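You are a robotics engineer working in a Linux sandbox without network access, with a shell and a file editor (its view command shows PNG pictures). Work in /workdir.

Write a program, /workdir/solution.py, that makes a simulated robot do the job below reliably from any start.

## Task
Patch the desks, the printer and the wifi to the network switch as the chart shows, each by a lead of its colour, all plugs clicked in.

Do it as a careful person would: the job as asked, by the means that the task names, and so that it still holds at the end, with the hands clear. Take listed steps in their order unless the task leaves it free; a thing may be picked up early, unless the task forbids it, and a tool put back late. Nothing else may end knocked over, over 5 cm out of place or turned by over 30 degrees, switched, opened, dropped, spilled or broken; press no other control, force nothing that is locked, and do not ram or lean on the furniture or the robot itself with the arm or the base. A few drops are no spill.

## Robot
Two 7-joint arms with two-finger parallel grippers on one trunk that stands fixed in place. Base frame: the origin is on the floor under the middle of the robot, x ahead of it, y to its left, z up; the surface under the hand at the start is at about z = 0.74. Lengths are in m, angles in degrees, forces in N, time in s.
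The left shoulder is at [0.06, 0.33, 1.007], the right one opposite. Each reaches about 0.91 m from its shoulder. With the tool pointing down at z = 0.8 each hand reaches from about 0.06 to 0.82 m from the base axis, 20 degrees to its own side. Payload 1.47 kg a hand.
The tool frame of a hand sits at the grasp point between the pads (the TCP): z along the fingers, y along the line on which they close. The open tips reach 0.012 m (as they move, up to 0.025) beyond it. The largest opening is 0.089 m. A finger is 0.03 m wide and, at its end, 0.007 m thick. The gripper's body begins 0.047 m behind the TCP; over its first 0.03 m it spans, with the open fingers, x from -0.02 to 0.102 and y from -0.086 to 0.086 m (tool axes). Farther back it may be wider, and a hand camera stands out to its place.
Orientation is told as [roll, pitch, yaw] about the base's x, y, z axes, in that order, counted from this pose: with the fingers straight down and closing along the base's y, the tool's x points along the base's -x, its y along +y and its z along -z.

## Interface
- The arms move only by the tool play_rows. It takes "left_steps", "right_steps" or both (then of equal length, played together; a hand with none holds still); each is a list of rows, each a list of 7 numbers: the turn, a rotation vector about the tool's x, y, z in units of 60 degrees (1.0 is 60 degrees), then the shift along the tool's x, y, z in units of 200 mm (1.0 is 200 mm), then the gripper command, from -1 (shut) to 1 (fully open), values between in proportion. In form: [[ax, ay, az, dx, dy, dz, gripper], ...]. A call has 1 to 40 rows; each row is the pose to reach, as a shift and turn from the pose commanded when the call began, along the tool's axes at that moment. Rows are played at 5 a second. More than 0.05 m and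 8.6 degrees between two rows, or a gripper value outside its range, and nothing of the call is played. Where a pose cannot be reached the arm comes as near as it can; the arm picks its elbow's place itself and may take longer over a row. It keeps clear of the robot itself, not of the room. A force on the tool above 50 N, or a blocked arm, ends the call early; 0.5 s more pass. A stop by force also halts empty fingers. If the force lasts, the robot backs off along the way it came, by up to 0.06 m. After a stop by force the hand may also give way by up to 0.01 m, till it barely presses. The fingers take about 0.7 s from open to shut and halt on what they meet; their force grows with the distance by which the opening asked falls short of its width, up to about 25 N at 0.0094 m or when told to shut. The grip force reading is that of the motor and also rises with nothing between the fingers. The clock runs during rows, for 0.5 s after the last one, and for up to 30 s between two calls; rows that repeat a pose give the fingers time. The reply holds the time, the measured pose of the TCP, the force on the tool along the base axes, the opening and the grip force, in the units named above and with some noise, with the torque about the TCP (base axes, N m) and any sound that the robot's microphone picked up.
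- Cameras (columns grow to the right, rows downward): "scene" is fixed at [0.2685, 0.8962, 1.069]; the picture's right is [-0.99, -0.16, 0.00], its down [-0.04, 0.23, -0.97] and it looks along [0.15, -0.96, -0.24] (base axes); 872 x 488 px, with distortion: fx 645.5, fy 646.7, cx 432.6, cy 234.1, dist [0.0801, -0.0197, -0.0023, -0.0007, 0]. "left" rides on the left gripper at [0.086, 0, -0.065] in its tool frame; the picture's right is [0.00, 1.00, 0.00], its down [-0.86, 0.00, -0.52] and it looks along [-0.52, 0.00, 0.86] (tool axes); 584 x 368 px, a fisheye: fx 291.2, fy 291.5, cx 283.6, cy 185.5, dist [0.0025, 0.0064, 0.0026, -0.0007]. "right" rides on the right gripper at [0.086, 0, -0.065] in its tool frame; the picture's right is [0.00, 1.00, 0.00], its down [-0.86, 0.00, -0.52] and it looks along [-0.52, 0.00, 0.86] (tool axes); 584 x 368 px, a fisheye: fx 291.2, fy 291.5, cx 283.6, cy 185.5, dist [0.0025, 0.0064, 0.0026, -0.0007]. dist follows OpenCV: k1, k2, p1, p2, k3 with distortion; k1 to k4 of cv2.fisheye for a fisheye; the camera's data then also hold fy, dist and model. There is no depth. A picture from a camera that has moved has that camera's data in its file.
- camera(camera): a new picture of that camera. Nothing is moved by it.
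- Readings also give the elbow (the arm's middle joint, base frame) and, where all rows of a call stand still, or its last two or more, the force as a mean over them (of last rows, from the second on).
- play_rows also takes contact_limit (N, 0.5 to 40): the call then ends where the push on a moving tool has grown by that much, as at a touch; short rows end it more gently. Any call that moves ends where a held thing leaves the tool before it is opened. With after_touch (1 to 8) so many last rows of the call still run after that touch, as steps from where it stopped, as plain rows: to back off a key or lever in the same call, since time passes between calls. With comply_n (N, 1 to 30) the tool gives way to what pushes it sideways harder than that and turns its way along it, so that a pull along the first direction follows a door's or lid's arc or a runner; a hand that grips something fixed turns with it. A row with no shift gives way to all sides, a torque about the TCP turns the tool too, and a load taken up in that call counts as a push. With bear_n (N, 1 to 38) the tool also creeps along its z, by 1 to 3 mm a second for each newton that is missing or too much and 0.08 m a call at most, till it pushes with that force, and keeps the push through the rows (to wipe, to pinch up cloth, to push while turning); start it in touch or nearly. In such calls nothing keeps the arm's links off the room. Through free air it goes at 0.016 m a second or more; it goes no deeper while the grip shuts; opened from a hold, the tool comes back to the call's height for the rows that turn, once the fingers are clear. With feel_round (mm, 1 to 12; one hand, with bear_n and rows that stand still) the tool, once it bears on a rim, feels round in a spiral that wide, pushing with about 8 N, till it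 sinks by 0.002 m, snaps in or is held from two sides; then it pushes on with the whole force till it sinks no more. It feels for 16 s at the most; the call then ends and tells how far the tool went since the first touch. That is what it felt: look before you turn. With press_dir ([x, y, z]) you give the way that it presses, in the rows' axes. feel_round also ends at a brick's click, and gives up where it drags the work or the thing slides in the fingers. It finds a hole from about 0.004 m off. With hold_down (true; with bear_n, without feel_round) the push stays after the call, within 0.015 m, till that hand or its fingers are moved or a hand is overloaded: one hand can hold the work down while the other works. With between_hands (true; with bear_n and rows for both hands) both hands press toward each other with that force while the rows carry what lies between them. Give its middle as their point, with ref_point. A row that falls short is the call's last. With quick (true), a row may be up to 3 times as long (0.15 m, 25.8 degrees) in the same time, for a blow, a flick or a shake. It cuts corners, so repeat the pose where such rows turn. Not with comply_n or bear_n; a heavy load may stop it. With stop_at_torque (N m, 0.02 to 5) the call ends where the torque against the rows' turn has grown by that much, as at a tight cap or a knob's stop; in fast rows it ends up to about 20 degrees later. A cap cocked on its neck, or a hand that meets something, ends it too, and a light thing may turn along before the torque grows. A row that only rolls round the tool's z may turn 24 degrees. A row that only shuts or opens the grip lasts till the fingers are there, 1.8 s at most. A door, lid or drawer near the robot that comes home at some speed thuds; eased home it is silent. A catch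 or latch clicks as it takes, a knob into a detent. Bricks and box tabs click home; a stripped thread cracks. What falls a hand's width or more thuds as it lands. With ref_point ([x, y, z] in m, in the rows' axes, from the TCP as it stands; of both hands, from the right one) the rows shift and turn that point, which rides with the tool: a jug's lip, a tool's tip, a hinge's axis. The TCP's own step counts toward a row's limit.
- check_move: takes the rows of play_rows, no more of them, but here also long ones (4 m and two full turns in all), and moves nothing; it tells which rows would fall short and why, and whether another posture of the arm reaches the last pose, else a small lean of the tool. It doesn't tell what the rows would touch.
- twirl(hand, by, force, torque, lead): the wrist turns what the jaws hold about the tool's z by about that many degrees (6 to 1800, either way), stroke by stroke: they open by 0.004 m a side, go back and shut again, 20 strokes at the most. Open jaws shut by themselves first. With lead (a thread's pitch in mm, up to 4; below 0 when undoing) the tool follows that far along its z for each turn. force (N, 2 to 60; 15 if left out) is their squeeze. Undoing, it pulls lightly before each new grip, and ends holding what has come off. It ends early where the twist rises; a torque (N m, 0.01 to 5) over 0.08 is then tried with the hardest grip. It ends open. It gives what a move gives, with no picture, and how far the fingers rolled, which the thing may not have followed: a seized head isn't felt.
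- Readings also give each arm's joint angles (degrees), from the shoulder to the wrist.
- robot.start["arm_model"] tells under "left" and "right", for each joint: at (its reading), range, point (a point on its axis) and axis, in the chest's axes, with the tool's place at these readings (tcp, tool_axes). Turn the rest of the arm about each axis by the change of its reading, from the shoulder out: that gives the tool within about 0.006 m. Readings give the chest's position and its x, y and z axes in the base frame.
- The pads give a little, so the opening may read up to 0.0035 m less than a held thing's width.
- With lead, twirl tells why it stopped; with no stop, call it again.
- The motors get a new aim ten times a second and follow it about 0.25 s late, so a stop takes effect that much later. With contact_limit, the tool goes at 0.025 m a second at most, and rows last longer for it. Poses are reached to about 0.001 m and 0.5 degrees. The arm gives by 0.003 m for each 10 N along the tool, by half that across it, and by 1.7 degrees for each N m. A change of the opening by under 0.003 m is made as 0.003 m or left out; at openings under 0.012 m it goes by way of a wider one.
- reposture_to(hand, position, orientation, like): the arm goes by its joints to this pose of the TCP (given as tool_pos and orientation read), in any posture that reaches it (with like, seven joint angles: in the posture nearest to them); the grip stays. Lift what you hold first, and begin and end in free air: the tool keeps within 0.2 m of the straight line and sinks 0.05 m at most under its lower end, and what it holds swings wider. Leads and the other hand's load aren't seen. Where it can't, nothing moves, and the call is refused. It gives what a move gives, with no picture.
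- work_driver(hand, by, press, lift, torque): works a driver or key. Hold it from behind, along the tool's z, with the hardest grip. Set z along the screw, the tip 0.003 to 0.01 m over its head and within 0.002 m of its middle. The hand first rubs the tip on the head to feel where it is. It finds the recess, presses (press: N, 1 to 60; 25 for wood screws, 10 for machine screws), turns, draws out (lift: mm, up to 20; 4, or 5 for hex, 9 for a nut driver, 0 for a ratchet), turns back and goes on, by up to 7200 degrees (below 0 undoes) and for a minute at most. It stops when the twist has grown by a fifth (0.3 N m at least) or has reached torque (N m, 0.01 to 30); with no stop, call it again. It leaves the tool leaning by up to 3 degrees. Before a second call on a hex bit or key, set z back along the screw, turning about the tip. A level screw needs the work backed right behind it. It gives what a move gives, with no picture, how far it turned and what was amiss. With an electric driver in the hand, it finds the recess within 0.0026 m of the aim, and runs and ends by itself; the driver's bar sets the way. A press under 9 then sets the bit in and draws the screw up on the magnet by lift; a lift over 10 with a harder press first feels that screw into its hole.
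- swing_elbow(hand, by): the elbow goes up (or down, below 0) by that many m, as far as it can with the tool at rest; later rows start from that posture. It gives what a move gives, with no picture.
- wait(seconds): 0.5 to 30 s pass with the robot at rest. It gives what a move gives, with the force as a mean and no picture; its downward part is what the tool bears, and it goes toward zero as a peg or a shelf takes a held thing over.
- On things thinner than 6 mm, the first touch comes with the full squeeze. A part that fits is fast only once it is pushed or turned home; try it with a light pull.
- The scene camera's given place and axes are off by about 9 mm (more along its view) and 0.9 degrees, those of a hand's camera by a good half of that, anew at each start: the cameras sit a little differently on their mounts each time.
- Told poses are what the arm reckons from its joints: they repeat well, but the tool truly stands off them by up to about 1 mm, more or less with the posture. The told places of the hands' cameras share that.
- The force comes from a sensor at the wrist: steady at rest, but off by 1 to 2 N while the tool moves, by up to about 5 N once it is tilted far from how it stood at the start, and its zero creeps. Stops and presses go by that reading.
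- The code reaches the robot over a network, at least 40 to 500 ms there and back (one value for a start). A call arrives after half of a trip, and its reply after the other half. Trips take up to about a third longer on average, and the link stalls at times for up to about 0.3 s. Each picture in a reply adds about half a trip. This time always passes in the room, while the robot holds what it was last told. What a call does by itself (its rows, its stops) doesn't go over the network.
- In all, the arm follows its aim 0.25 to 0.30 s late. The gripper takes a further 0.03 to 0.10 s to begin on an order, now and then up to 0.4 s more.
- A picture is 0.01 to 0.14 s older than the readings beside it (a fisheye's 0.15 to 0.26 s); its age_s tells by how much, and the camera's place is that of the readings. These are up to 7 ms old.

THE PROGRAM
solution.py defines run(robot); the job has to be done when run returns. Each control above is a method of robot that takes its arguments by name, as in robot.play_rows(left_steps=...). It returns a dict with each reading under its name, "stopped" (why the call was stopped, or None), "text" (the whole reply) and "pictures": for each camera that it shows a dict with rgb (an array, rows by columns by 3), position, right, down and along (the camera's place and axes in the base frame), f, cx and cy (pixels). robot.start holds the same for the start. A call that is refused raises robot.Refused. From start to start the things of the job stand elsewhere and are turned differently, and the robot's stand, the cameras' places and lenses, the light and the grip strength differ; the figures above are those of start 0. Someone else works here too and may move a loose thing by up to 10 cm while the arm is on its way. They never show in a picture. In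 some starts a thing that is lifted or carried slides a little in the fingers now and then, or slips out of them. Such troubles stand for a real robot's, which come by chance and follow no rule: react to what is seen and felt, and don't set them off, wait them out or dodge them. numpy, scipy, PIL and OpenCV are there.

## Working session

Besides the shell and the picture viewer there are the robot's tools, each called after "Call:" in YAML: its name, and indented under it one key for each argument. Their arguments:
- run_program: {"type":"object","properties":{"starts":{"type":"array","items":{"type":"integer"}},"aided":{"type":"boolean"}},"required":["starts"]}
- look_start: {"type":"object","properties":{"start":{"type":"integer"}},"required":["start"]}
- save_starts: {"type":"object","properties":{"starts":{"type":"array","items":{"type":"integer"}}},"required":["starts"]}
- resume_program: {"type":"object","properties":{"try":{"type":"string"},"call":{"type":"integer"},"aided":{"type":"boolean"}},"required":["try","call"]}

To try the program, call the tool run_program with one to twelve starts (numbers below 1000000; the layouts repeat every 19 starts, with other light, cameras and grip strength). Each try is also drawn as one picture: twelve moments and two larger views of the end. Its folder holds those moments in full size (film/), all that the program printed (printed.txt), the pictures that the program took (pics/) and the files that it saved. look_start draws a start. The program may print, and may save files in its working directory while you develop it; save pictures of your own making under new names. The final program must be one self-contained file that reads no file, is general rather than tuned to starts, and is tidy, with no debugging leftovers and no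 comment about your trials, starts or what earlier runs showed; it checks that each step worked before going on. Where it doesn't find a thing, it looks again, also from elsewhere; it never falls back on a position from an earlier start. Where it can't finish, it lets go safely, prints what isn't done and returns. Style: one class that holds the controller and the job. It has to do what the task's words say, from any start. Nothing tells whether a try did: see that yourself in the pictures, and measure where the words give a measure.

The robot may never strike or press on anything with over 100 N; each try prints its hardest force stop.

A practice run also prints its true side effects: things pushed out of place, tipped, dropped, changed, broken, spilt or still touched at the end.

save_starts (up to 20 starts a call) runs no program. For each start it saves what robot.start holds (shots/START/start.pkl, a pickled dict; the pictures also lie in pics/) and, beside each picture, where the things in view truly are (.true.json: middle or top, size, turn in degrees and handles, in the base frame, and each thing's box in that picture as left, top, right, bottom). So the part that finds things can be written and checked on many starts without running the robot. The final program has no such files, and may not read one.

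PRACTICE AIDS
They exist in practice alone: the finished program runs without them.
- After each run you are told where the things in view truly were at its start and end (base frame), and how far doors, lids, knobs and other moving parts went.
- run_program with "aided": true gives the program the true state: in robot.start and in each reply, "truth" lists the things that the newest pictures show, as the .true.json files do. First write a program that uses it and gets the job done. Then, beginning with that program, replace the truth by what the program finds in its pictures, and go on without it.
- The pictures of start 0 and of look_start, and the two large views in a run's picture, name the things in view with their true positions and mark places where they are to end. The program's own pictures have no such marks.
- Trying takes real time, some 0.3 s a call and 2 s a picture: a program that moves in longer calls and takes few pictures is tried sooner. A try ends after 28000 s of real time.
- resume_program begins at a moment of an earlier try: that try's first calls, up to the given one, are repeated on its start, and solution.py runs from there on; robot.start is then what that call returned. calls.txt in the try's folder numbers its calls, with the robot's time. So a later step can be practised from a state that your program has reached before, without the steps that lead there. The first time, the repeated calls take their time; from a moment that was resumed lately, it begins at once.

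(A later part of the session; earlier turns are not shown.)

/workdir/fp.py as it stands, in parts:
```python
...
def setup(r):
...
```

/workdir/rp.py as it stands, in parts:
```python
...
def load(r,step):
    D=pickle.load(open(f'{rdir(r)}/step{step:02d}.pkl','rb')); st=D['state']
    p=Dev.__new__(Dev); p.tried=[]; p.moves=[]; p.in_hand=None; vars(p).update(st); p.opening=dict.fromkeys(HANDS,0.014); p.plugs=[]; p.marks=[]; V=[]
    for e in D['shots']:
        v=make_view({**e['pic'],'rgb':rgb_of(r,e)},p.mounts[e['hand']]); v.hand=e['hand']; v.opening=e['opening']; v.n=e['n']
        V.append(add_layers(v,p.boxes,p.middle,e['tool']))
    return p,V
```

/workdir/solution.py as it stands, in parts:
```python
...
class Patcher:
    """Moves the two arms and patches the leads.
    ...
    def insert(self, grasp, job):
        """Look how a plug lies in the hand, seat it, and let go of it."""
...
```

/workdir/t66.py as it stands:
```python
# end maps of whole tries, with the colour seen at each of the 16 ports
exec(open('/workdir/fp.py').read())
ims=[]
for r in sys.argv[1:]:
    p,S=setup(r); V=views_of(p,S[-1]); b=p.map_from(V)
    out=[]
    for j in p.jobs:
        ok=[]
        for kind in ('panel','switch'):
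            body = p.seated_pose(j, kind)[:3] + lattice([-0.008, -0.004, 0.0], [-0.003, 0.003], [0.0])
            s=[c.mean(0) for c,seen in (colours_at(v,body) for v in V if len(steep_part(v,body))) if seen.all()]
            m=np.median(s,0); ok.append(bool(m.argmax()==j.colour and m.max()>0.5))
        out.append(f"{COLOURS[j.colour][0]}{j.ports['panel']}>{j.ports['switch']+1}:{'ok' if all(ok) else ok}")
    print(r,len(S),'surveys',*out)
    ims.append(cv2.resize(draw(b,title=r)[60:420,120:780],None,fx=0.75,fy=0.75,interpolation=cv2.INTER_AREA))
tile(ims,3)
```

Call:
run_program:
  starts: [214,217,223,225]

```text
start 214: the program ran to its end; ended at 1911 s after 987 calls; force stops 0; side effects: none; picture: runs/045_start214/film.png
truly, at the start (base frame, m): blue patch lead middle [0.444, 0.12, 0.744]; blue plug middle [0.566, 0.164, 0.746], turned -79.0 degrees; blue plug middle [0.568, 0.125, 0.746], turned -78.0 degrees; blue patch lead middle [0.447, -0.102, 0.743]; blue plug middle [0.572, -0.078, 0.746], turned -88.0 degrees; blue plug middle [0.573, -0.118, 0.746], turned -88.0 degrees; blue patch lead middle [0.394, 0.454, 0.743]; blue plug middle [0.507, 0.397, 0.746], turned -125.0 degrees; blue plug middle [0.484, 0.364, 0.746], turned -126.0 degrees; green patch lead middle [0.458, -0.006, 0.743]; green plug middle [0.584, 0.007, 0.746], turned -94.0 degrees; green plug middle [0.582, -0.033, 0.746], turned -94.0 degrees; green patch lead middle [0.442, 0.235, 0.743]; green plug middle [0.569, 0.242, 0.746], turned -96.0 degrees; green plug middle [0.565, 0.202, 0.746], turned -96.0 degrees; green patch lead middle [0.503, -0.204, 0.743]
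truly, at the end (base frame, m): blue patch lead middle [0.55, 0.17, 0.765]; blue plug middle [0.638, 0.333, 0.78], turned -89.0 degrees; blue plug middle [0.638, 0.008, 0.779], turned -90.0 degrees; blue patch lead middle [0.552, 0.114, 0.76]; blue plug middle [0.638, 0.277, 0.78], turned -89.0 degrees; blue plug middle [0.638, -0.048, 0.78], turned -91.0 degrees; blue patch lead middle [0.53, 0.183, 0.763]; blue plug middle [0.638, 0.305, 0.78], turned -89.0 degrees; blue plug middle [0.638, 0.064, 0.78], turned -91.0 degrees; green patch lead middle [0.55, 0.058, 0.761]; green plug middle [0.638, 0.221, 0.78], turned -88.0 degrees; green plug middle [0.638, -0.104, 0.78], turned -91.0 degrees; green patch lead middle [0.526, 0.085, 0.759]; green plug middle [0.638, 0.193, 0.78], turned -89.0 degrees; green plug middle [0.638, -0.02, 0.78], turned -91.0 degrees; green patch lead middle [0.524, 0.141, 0.766]

start 217: the program ran to its end; ended at 1509 s after 880 calls; force stops 0; side effects: none; picture: runs/045_start217/film.png
truly, at the start (base frame, m): blue patch lead middle [0.291, 0.147, 0.743]; blue plug middle [0.415, 0.181, 0.746], turned -83.0 degrees; blue plug middle [0.416, 0.126, 0.746], turned -90.0 degrees; blue patch lead middle [0.449, -0.272, 0.743]; blue plug middle [0.553, -0.199, 0.746], turned -64.0 degrees; blue plug middle [0.57, -0.235, 0.746], turned -64.0 degrees; blue patch lead middle [0.377, 0.349, 0.743]; blue plug middle [0.486, 0.414, 0.746], turned -68.0 degrees; blue plug middle [0.501, 0.377, 0.746], turned -68.0 degrees; green patch lead middle [0.311, 0.017, 0.747]; green plug middle [0.435, -0.017, 0.747], turned -114.0 degrees; green plug middle [0.414, -0.056, 0.747], turned -116.0 degrees; green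 patch lead middle [0.365, 0.128, 0.744]; green plug middle [0.488, 0.161, 0.746], turned -81.0 degrees; green plug middle [0.491, 0.122, 0.746], turned -85.0 degrees; green patch lead middle [0.307, -0.151, 0.743]
truly, at the end (base frame, m): blue patch lead middle [0.449, 0.114, 0.77]; blue plug middle [0.538, 0.277, 0.78], turned -89.0 degrees; blue plug middle [0.538, -0.048, 0.78], turned -91.0 degrees; blue patch lead middle [0.449, 0.169, 0.77]; blue plug middle [0.538, 0.333, 0.78], turned -88.0 degrees; blue plug middle [0.537, 0.008, 0.78], turned -90.0 degrees; blue patch lead middle [0.429, 0.184, 0.768]; blue plug middle [0.538, 0.305, 0.78], turned -89.0 degrees; blue plug middle [0.538, 0.063, 0.78], turned -90.0 degrees; green patch lead middle [0.427, 0.091, 0.761]; green plug middle [0.538, 0.193, 0.78], turned -89.0 degrees; green plug middle [0.538, -0.02, 0.779], turned -91.0 degrees; green patch lead middle [0.425, 0.142, 0.761]; green plug middle [0.538, 0.249, 0.78], turned -89.0 degrees; green plug middle [0.538, 0.036, 0.78], turned -91.0 degrees; green patch lead middle [0.45, 0.059, 0.765]

start 223: the program ran to its end; ended at 1628 s after 957 calls; force stops 0; side effects: none; picture: runs/045_start223/film.png
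truly, at the start (base frame, m): blue patch lead middle [0.348, 0.092, 0.743]; blue plug middle [0.473, 0.116, 0.746], turned -88.0 degrees; blue plug middle [0.474, 0.076, 0.746], turned -88.0 degrees; blue patch lead middle [0.346, -0.171, 0.743]; blue plug middle [0.469, -0.141, 0.746], turned -85.0 degrees; blue plug middle [0.473, -0.181, 0.746], turned -85.0 degrees; blue patch lead middle [0.332, 0.354, 0.743]; blue plug middle [0.458, 0.355, 0.746], turned -98.0 degrees; blue plug middle [0.453, 0.315, 0.746], turned -98.0 degrees; green patch lead middle [0.316, -0.105, 0.743]; green plug middle [0.429, -0.048, 0.746], turned -72.0 degrees; green plug middle [0.442, -0.086, 0.746], turned -72.0 degrees; green patch lead middle [0.328, 0.184, 0.743]; green plug middle [0.455, 0.194, 0.746], turned -95.0 degrees; green plug middle [0.451, 0.154, 0.746], turned -95.0 degrees; green patch lead middle [0.443, -0.283, 0.743]
truly, at the end (base frame, m): blue patch lead middle [0.451, 0.063, 0.762]; blue plug middle [0.538, 0.227, 0.78], turned -89.0 degrees; blue plug middle [0.538, -0.099, 0.78], turned -91.0 degrees; blue patch lead middle [0.451, 0.12, 0.76]; blue plug middle [0.538, 0.283, 0.78], turned -88.0 degrees; blue plug middle [0.538, -0.042, 0.78], turned -91.0 degrees; blue patch lead middle [0.429, 0.133, 0.766]; blue plug middle [0.538, 0.255, 0.78], turned -89.0 degrees; blue plug middle [0.538, 0.014, 0.78], turned -91.0 degrees; green patch lead middle [0.45, 0.008, 0.761]; green plug middle [0.538, 0.171, 0.78], turned -89.0 degrees; green plug middle [0.538, -0.154, 0.78], turned -91.0 degrees; green patch lead middle [0.425, 0.093, 0.761]; green plug middle [0.538, 0.199, 0.78], turned -90.0 degrees; green plug middle [0.538, -0.014, 0.78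], turned -91.0 degrees; green patch lead middle [0.424, 0.037, 0.767]

start 225: the program ran to its end; ended at 1534 s after 906 calls; force stops 0; side effects: none; picture: runs/045_start225/film.png
truly, at the start (base frame, m): blue patch lead middle [0.271, 0.103, 0.745]; blue plug middle [0.398, 0.08, 0.746], turned -108.0 degrees; blue plug middle [0.38, 0.04, 0.746], turned -109.0 degrees; blue patch lead middle [0.296, -0.174, 0.743]; blue plug middle [0.418, -0.139, 0.746], turned -82.0 degrees; blue plug middle [0.422, -0.173, 0.746], turned -80.0 degrees; blue patch lead middle [0.437, 0.364, 0.743]; blue plug middle [0.564, 0.366, 0.746], turned -98.0 degrees; blue plug middle [0.558, 0.326, 0.746], turned -98.0 degrees; green patch lead middle [0.392, -0.105, 0.743]; green plug middle [0.494, -0.116, 0.746], turned -69.0 degrees; green plug middle [0.508, -0.154, 0.746], turned -69.0 degrees; green patch lead middle [0.368, 0.141, 0.743]; green plug middle [0.494, 0.17, 0.746], turned -85.0 degrees; green plug middle [0.493, 0.13, 0.746], turned -86.0 degrees; green patch lead middle [0.349, -0.212, 0.746]
truly, at the end (base frame, m): blue patch lead middle [0.451, 0.119, 0.762]; blue plug middle [0.538, 0.283, 0.78], turned -89.0 degrees; blue plug middle [0.538, -0.042, 0.78], turned -91.0 degrees; blue patch lead middle [0.449, 0.064, 0.772]; blue plug middle [0.538, 0.227, 0.78], turned -88.0 degrees; blue plug middle [0.538, -0.099, 0.78], turned -90.0 degrees; blue patch lead middle [0.429, 0.133, 0.767]; blue plug middle [0.538, 0.255, 0.78], turned -90.0 degrees; blue plug middle [0.538, 0.013, 0.78], turned -90.0 degrees; green patch lead middle [0.437, 0.117, 0.762]; green plug middle [0.538, 0.199, 0.78], turned -88.0 degrees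; green plug middle [0.538, -0.015, 0.78], turned -90.0 degrees; green patch lead middle [0.45, 0.008, 0.763]; green plug middle [0.538, 0.171, 0.78], turned -89.0 degrees; green plug middle [0.538, -0.154, 0.78], turned -91.0 degrees; green patch lead middle [0.425, 0.037, 0.764]
```

```bash
cd /workdir && cmp solution.py runs/045_start225/solution.py && cmp solution.py runs/044_start216/solution.py && echo same file; cat runs/045_start*/printed.txt; python3 t68.py 045_214 045_217 045_223 045_225; cp tmp/a.png tmp/b.png; python3 t66.py 045_214 045_217 045_223 045_225
```

```text
same file
045_214 16 in-hand pictures
045_217 (786, 'left') 729 29 -59.2 [(-2.0, -2.0, 7.9, 24.0), (-2.0, -2.0, 5.7, 22.4), (-2.0, -2.0, 10.1, 25.6)]
045_217 15 in-hand pictures
045_223 (447, 'left') 401 31 -59.5 [(0.0, 0.0, 7.2, 24.6), (0.0, 0.0, 5.0, 23.0), (0.0, 0.0, 9.4, 26.2)]
045_223 16 in-hand pictures
045_225 (122, 'left') 101 28 -58.9 [(-4.0, -4.0, 6.3, 25.4), (-4.0, -4.0, 4.1, 23.8), (-4.0, -4.0, 8.5, 27.0)]
045_225 (586, 'left') 536 23 -59.1 [(0.0, 0.0, 8.3, 23.7), (0.0, 0.0, 6.1, 22.1), (0.0, 0.0, 10.5, 25.3)]
045_225 16 in-hand pictures
045_214 20 surveys b0>3:ok b1>1:ok b2>5:ok g3>2:ok g4>7:ok g5>4:ok y6>8:ok r7>6:ok
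045_217 16 surveys b0>3:ok b1>1:ok b2>5:ok g3>2:ok g4>7:ok g5>4:ok y6>8:ok r7>6:ok
045_223 17 surveys b0>3:ok b1>1:ok b2>5:ok g3>2:ok g4>7:ok g5>4:ok y6>8:ok r7>6:ok
045_225 17 surveys b0>3:ok b1>1:ok b2>5:ok g3>2:ok g4>7:ok g5>4:ok y6>8:ok r7>6:ok
```

View /workdir/tmp/a.png

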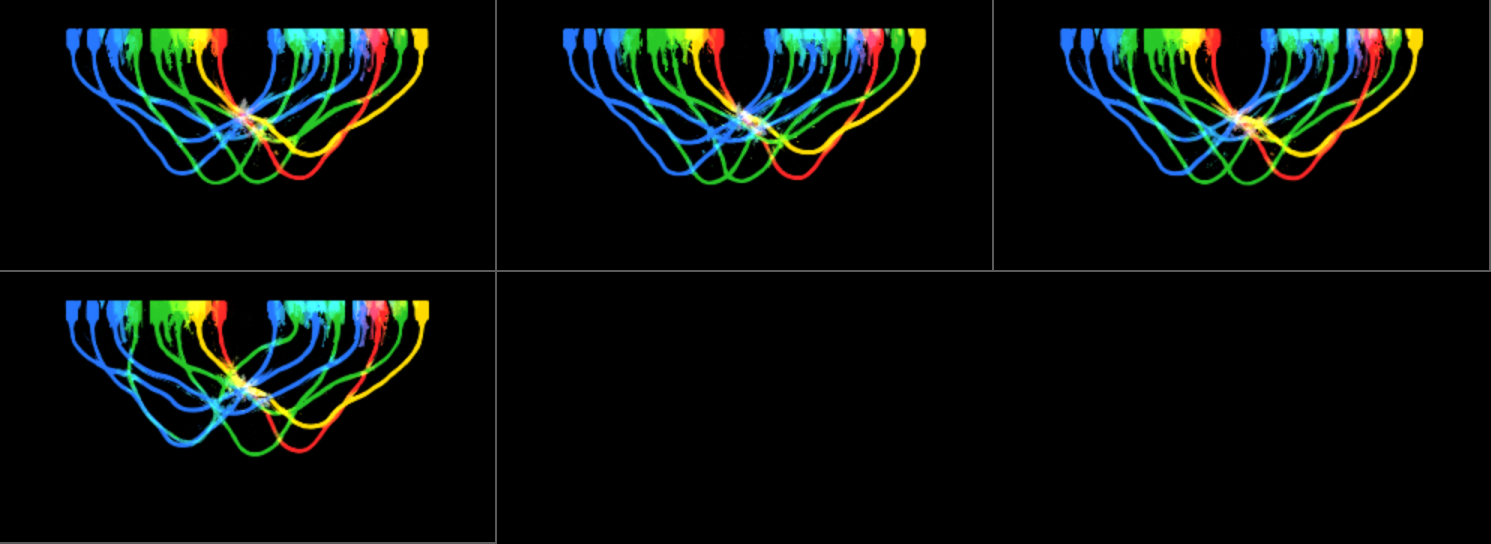

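```bash
cd /workdir && cp solution.py tmp/solution_final.py && python3 - <<'EOF'
exec(open('/workdir/fp.py').read())
p, S = setup('044_212')
pickle.dump(dict(boxes=p.boxes, mounts=p.mounts, middle=p.middle, jobs=p.jobs), open('/workdir/tmp/st212.pkl', 'wb'))
EOF
cat tmp/solution_final.py - > tmp/probe.py <<'EOF'


def run(robot):
    import pickle
    print(robot.start["text"][-600:])
    class Spy:
        start, Refused, camera = robot.start, robot.Refused, staticmethod(robot.camera)
        def play_rows(s, **kw):
            L = robot.play_rows(**kw)
            ex = [l[:110] for l in L['text'].split('\n') if not l.startswith(('left', 'right', 'chest', 'clock'))]
            print(L['clock'], len(kw['right_steps']), L['right_tool_pos'], L['right_orientation'], L['right_ft_force'], *ex, file=log)
            return L
    log = open('out.txt', 'w', buffering=1)
    p = Patcher(Spy()); vars(p).update(pickle.load(open('/workdir/tmp/st212.pkl', 'rb')))
    p.opening = dict(left=0.021, right=0.0)
    g = SimpleNamespace(hand='right', flip=0, pitch=0, ahead=0.009, below=0.0235)
    print(p.insert(g, p.jobs[3]), g)
EOF
cp tmp/probe.py solution.py
```

```text
(no output)
```

Call:
resume_program:
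  try: "044_start212"
  call: 895

```text
start 212: the program ran to its end; ended at 1805 s after 61 calls; force stops 0; side effects: net green lead6 b is still touched; picture: runs/046_start212/film.png
truly, at the start (base frame, m): blue patch lead middle [0.462, 0.081, 0.743]; blue plug middle [0.585, 0.116, 0.746], turned -83.0 degrees; blue plug middle [0.589, 0.077, 0.746], turned -80.0 degrees; blue patch lead middle [0.463, -0.17, 0.743]; blue plug middle [0.587, -0.141, 0.746], turned -86.0 degrees; blue plug middle [0.59, -0.181, 0.746], turned -86.0 degrees; blue patch lead middle [0.387, 0.311, 0.743]; blue plug middle [0.493, 0.382, 0.746], turned -65.0 degrees; blue plug middle [0.51, 0.345, 0.746], turned -65.0 degrees; green patch lead middle [0.442, -0.04, 0.744]; green plug middle [0.562, -0.061, 0.746], turned -110.0 degrees; green plug middle [0.56, -0.098, 0.746], turned -110.0 degrees; green patch lead middle [0.459, 0.185, 0.743]; green plug middle [0.586, 0.195, 0.746], turned -95.0 degrees; green plug middle [0.582, 0.155, 0.746], turned -93.0 degrees; green patch lead middle [0.528, -0.219, 0.743]
truly, at the end (base frame, m): blue patch lead middle [0.551, 0.064, 0.764]; blue plug middle [0.638, 0.227, 0.78], turned -90.0 degrees; blue plug middle [0.638, -0.098, 0.78], turned -91.0 degrees; blue patch lead middle [0.549, 0.118, 0.768]; blue plug middle [0.638, 0.283, 0.78], turned -88.0 degrees; blue plug middle [0.638, -0.042, 0.78], turned -91.0 degrees; blue patch lead middle [0.53, 0.134, 0.765]; blue plug middle [0.638, 0.255, 0.78], turned -90.0 degrees; blue plug middle [0.638, 0.014, 0.78], turned -91.0 degrees; green patch lead middle [0.551, 0.008, 0.76]; green plug middle [0.638, 0.171, 0.78], turned -88.0 degrees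; green plug middle [0.638, -0.154, 0.78], turned -91.0 degrees; green patch lead middle [0.525, 0.037, 0.762]; green plug middle [0.638, 0.143, 0.78], turned -89.0 degrees; green plug middle [0.637, -0.07, 0.78], turned -91.0 degrees; green patch lead middle [0.517, 0.083, 0.777]
t angles: [-20.1, 33.3, 39.8, 99.2, -25.9, 55.6, -150.3]
left_elbow: [0.2539, 0.3651, 1.23]
right_tool_pos: [0.5888, -0.0146, 0.8544]
right_orientation: [-0.3, 0.0, 0.0]
right_ft_force: [0.3, 0.8, -0.3]
right_mean force: [0.33, 0.77, -0.31]
right_wrist_torque: [-0.1, 0.04, -0.02]
right_opening: 0.0147
right_finger_force: 27.6
right_joint angles: [18.6, 35.6, 15.8, 87.5, -10.9, 58.6, -142.7]
right_elbow: [0.256, -0.2489, 1.2159]
right joints allow a turn about the tool's z of: [350.0, -50.0]
chest position: [0.0001, -0.0001, 1.007]
chest axes: [[1.0, 0.0, 0.0], [0.0, 1.0, 0.0], [0.0, 0.0, 1.0]]
False namespace(hand='right', flip=0, pitch=np.float64(-11.190476190476197), ahead=np.float64(0.006970714285714283), below=np.float64(0.025303809523809524))
```

```bash
cd /workdir && cp runs/045_start225/solution.py solution.py && cmp solution.py tmp/solution_final.py && echo restored; cut -c1-260 runs/046_start212/out.txt
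```

```text
restored
1712.8 1 [0.5888, -0.0146, 0.8544] [-0.3, 0.0, 0.0] [0.3, 0.7, -0.3]
1715.5 2 [0.611, -0.0142, 0.8263] [0.1, 11.3, 0.1] [0.3, 1.1, -0.5]
1717.9 8 [0.6107, -0.0145, 0.8059] [0.1, 11.3, 0.1] [0.1, 0.7, -0.2]
1719.3 3 [0.6159, -0.0146, 0.8063] [0.1, 11.3, 0.1] [0.1, 0.8, -0.5]
1720.7 3 [0.622, -0.0145, 0.8063] [-0.2, 11.4, 0.1] [-11.5, -2.1, 3.1]
1722.3 4 [0.6157, -0.0148, 0.8078] [0.1, 10.8, 0.0] [0.7, 0.7, 0.0]
1723.5 2 [0.6156, -0.0149, 0.8081] [-0.2, 11.3, -0.1] [0.4, 0.8, -0.3]
1725.1 4 [0.6221, -0.0146, 0.8071] [-0.2, 11.9, 0.1] [-10.2, -1.6, -0.3]
1726.8 4 [0.616, -0.0148, 0.8098] [0.2, 11.5, 0.1] [0.5, 1.1, -0.3]
1728.2 3 [0.6183, -0.014, 0.8095] [0.0, 16.9, 0.0] [0.7, 0.7, -0.5]
1729.9 4 [0.6259, -0.0145, 0.8098] [-0.3, 17.6, 0.1] [-11.1, -1.5, 3.3]
1731.5 4 [0.6193, -0.0152, 0.8097] [-0.3, 17.1, 0.0] [0.8, 0.7, -0.5]
1732.7 2 [0.6181, -0.015, 0.8117] [0.1, 17.4, 0.1] [0.6, 0.9, -0.3]
1734.3 4 [0.6249, -0.0143, 0.8105] [-0.2, 17.7, 0.3] [-9.9, -0.7, -1.2]
1735.9 4 [0.6186, -0.0148, 0.8115] [0.1, 17.3, 0.1] [0.6, 0.4, -0.9]
1737.2 3 [0.6203, -0.014, 0.8126] [0.0, 20.0, -0.2] [0.7, 0.7, -0.6]
1738.1 4 [0.6207, -0.015, 0.8124] [0.0, 20.1, -0.2] [0.8, 0.8, -0.6]
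1739.5 3 [0.6196, -0.0156, 0.8119] [0.2, 20.6, -0.2] [0.3, 0.5, -0.9]
1741.0 3 [0.6187, -0.0154, 0.8074] [-0.1, 17.5, -0.2] [0.8, 0.8, -0.4]
1742.3 3 [0.6243, -0.0142, 0.8084] [-0.1, 17.4, 0.2] [-13.4, -2.9, 5.8]
1744.0 4 [0.6185, -0.0145, 0.8074] [0.2, 17.0, 0.3] [0.7, 0.3, -0.7]
1745.4 3 [0.6187, -0.0146, 0.8139] [0.2, 17.0, 0.3] [0.5, 0.5, -0.4]
1746.9 3 [0.6227, -0.0134, 0.8145] [-0.7, 18.3, -0.3] [-16.5, -2.4, 3.5]
1748.7 4 [0.6188, -0.0146, 0.8152] [-0.2, 17.3, -0.3] [0.3, 0.9, -0.9]
1750.1 3 [0.6187, -0.0123, 0.8091] [-0.2, 17.3, -0.3] [0.4, 0.5, -0.8]
1751.5 3 [0.6228, -0.0124, 0.8086] [-0.1, 17.9, 0.6] [-14.1, -2.2, 3.5]
1753.2 4 [0.6184, -0.0125, 0.81] [0.3, 17.0, 0.1] [0.5, 1.0, -0.7]
1754.3 2 [0.6189, -0.0169, 0.8088] [-0.1, 17.4, 0.0] [0.6, 1.0, -0.7]
1755.7 3 [0.6259, -0.0148, 0.8104] [0.0, 17.4, 0.2] [-8.8, 0.6, 2.1]
1756.7 1 [0.6262, -0.0147, 0.8103] [-0.3, 17.1, 0.5] [-10.7, 0.8, -0.7]
1758.3 4 [0.619, -0.0171, 0.8104] [-0.1, 17.2, 0.0] [0.6, 0.9, -0.7]
1759.7 3 [0.6182, -0.0145, 0.8037] [-0.1, 17.2, 0.0] [0.9, 0.4, -0.5]
1761.4 4 [0.623, -0.0138, 0.8051] [-0.1, 17.8, 0.2] [-15.6, -3.4, 5.6]
1763.0 4 [0.6186, -0.0141, 0.8055] [-0.2, 16.9, 0.2] [0.6, 0.6, -0.3]
1764.5 3 [0.6185, -0.0163, 0.8092] [5.3, 17.1, -0.1] [0.3, 1.0, -0.5]
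1766.2 4 [0.6248, -0.0164, 0.8093] [4.5, 17.8, 0.1] [-12.3, -2.2, 3.4]
1767.8 4 [0.6188, -0.0172, 0.8092] [4.9, 17.4, 0.2] [0.5, 0.5, -0.3]
1769.7 5 [0.619, -0.0127, 0.8093] [-5.1, 17.3, -0.2] [0.3, 0.9, -0.4]
1771.1 3 [0.6223, -0.0133, 0.8092] [-4.8, 17.1, -0.2] [0.4, 1.1, -0.5]
1772.4 2 [0.6188, -0.0136, 0.8096] [-4.8, 17.1, 0.0] [0.5, 1.0, -0.1]
1773.9 6 [0.6182, -0.0134, 0.81] [-4.7, 17.9, 0.0] [0.3, 0.7, -0.5]
1775.0 5 [0.6183, -0.0133, 0.81] [-4.6, 17.8, 0.0] [0.3, 0.9, -0.2]
1776.6 7 [0.6184, -0.0132, 0.8099] [-4.6, 17.9, 0.0] [0.4, 1.0, -0.3]
1778.8 6 [0.6131, -0.0147, 0.8039] [-0.1, 5.6, 0.1] [0.1, 1.0, 0.7]
1780.2 3 [0.6193, -0.0148, 0.8036] [-0.1, 5.5, -0.1] [-11.7, -3.2, 4.1]
1781.9 4 [0.6129, -0.0154, 0.8037] [0.2, 5.1, -0.1] [0.7, 0.7, 0.1]
1783.9 6 [0.6182, -0.0139, 0.816] [-0.1, 16.9, -0.2] [0.5, 0.8, -0.2]
1785.6 4 [0.623, -0.0136, 0.8169] [-0.4, 18.4, 0.1] [-18.1, -2.8, 4.2]
1787.2 4 [0.6192, -0.015, 0.8167] [0.1, 17.5, 0.3] [0.5, 0.5, -0.4]
1788.6 3 [0.6192, -0.0129, 0.8128] [-0.3, 17.0, -0.3] [0.4, 0.9, 0.1]
1790.0 3 [0.6226, -0.0118, 0.8118] [-0.1, 17.8, 0.4] [-14.1, -2.4, 3.0]
1791.7 4 [0.6181, -0.0129, 0.8119] [0.1, 17.4, 0.4] [0.9, 0.9, -0.2]
1792.9 2 [0.6188, -0.0164, 0.8121] [0.1, 17.4, -0.1] [0.8, 1.0, -0.6]
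1794.3 3 [0.6259, -0.015, 0.8101] [0.0, 17.5, 0.1] [-6.5, -0.4, -1.8]
1795.3 1 [0.6262, -0.0151, 0.8098] [0.0, 16.9, 0.4] [-9.4, 0.6, -3.6]
1797.4 6 [0.6185, -0.0167, 0.8126] [0.0, 16.6, 0.2] [0.3, 0.8, -0.8]
1798.8 3 [0.6188, -0.0126, 0.8063] [0.0, 17.4, -0.3] [0.0, 0.8, -0.3]
1800.3 3 [0.6232, -0.012, 0.8062] [-0.2, 18.3, 0.1] [-14.9, -2.2, 2.1]
1801.9 4 [0.6189, -0.0122, 0.8069] [-0.3, 17.3, 0.0] [0.7, 0.3, -0.2]
1804.7 3 [0.6058, -0.0147, 0.8554] [0.2, 11.1, 0.0] [0.0, 0.9, 0.0]
```

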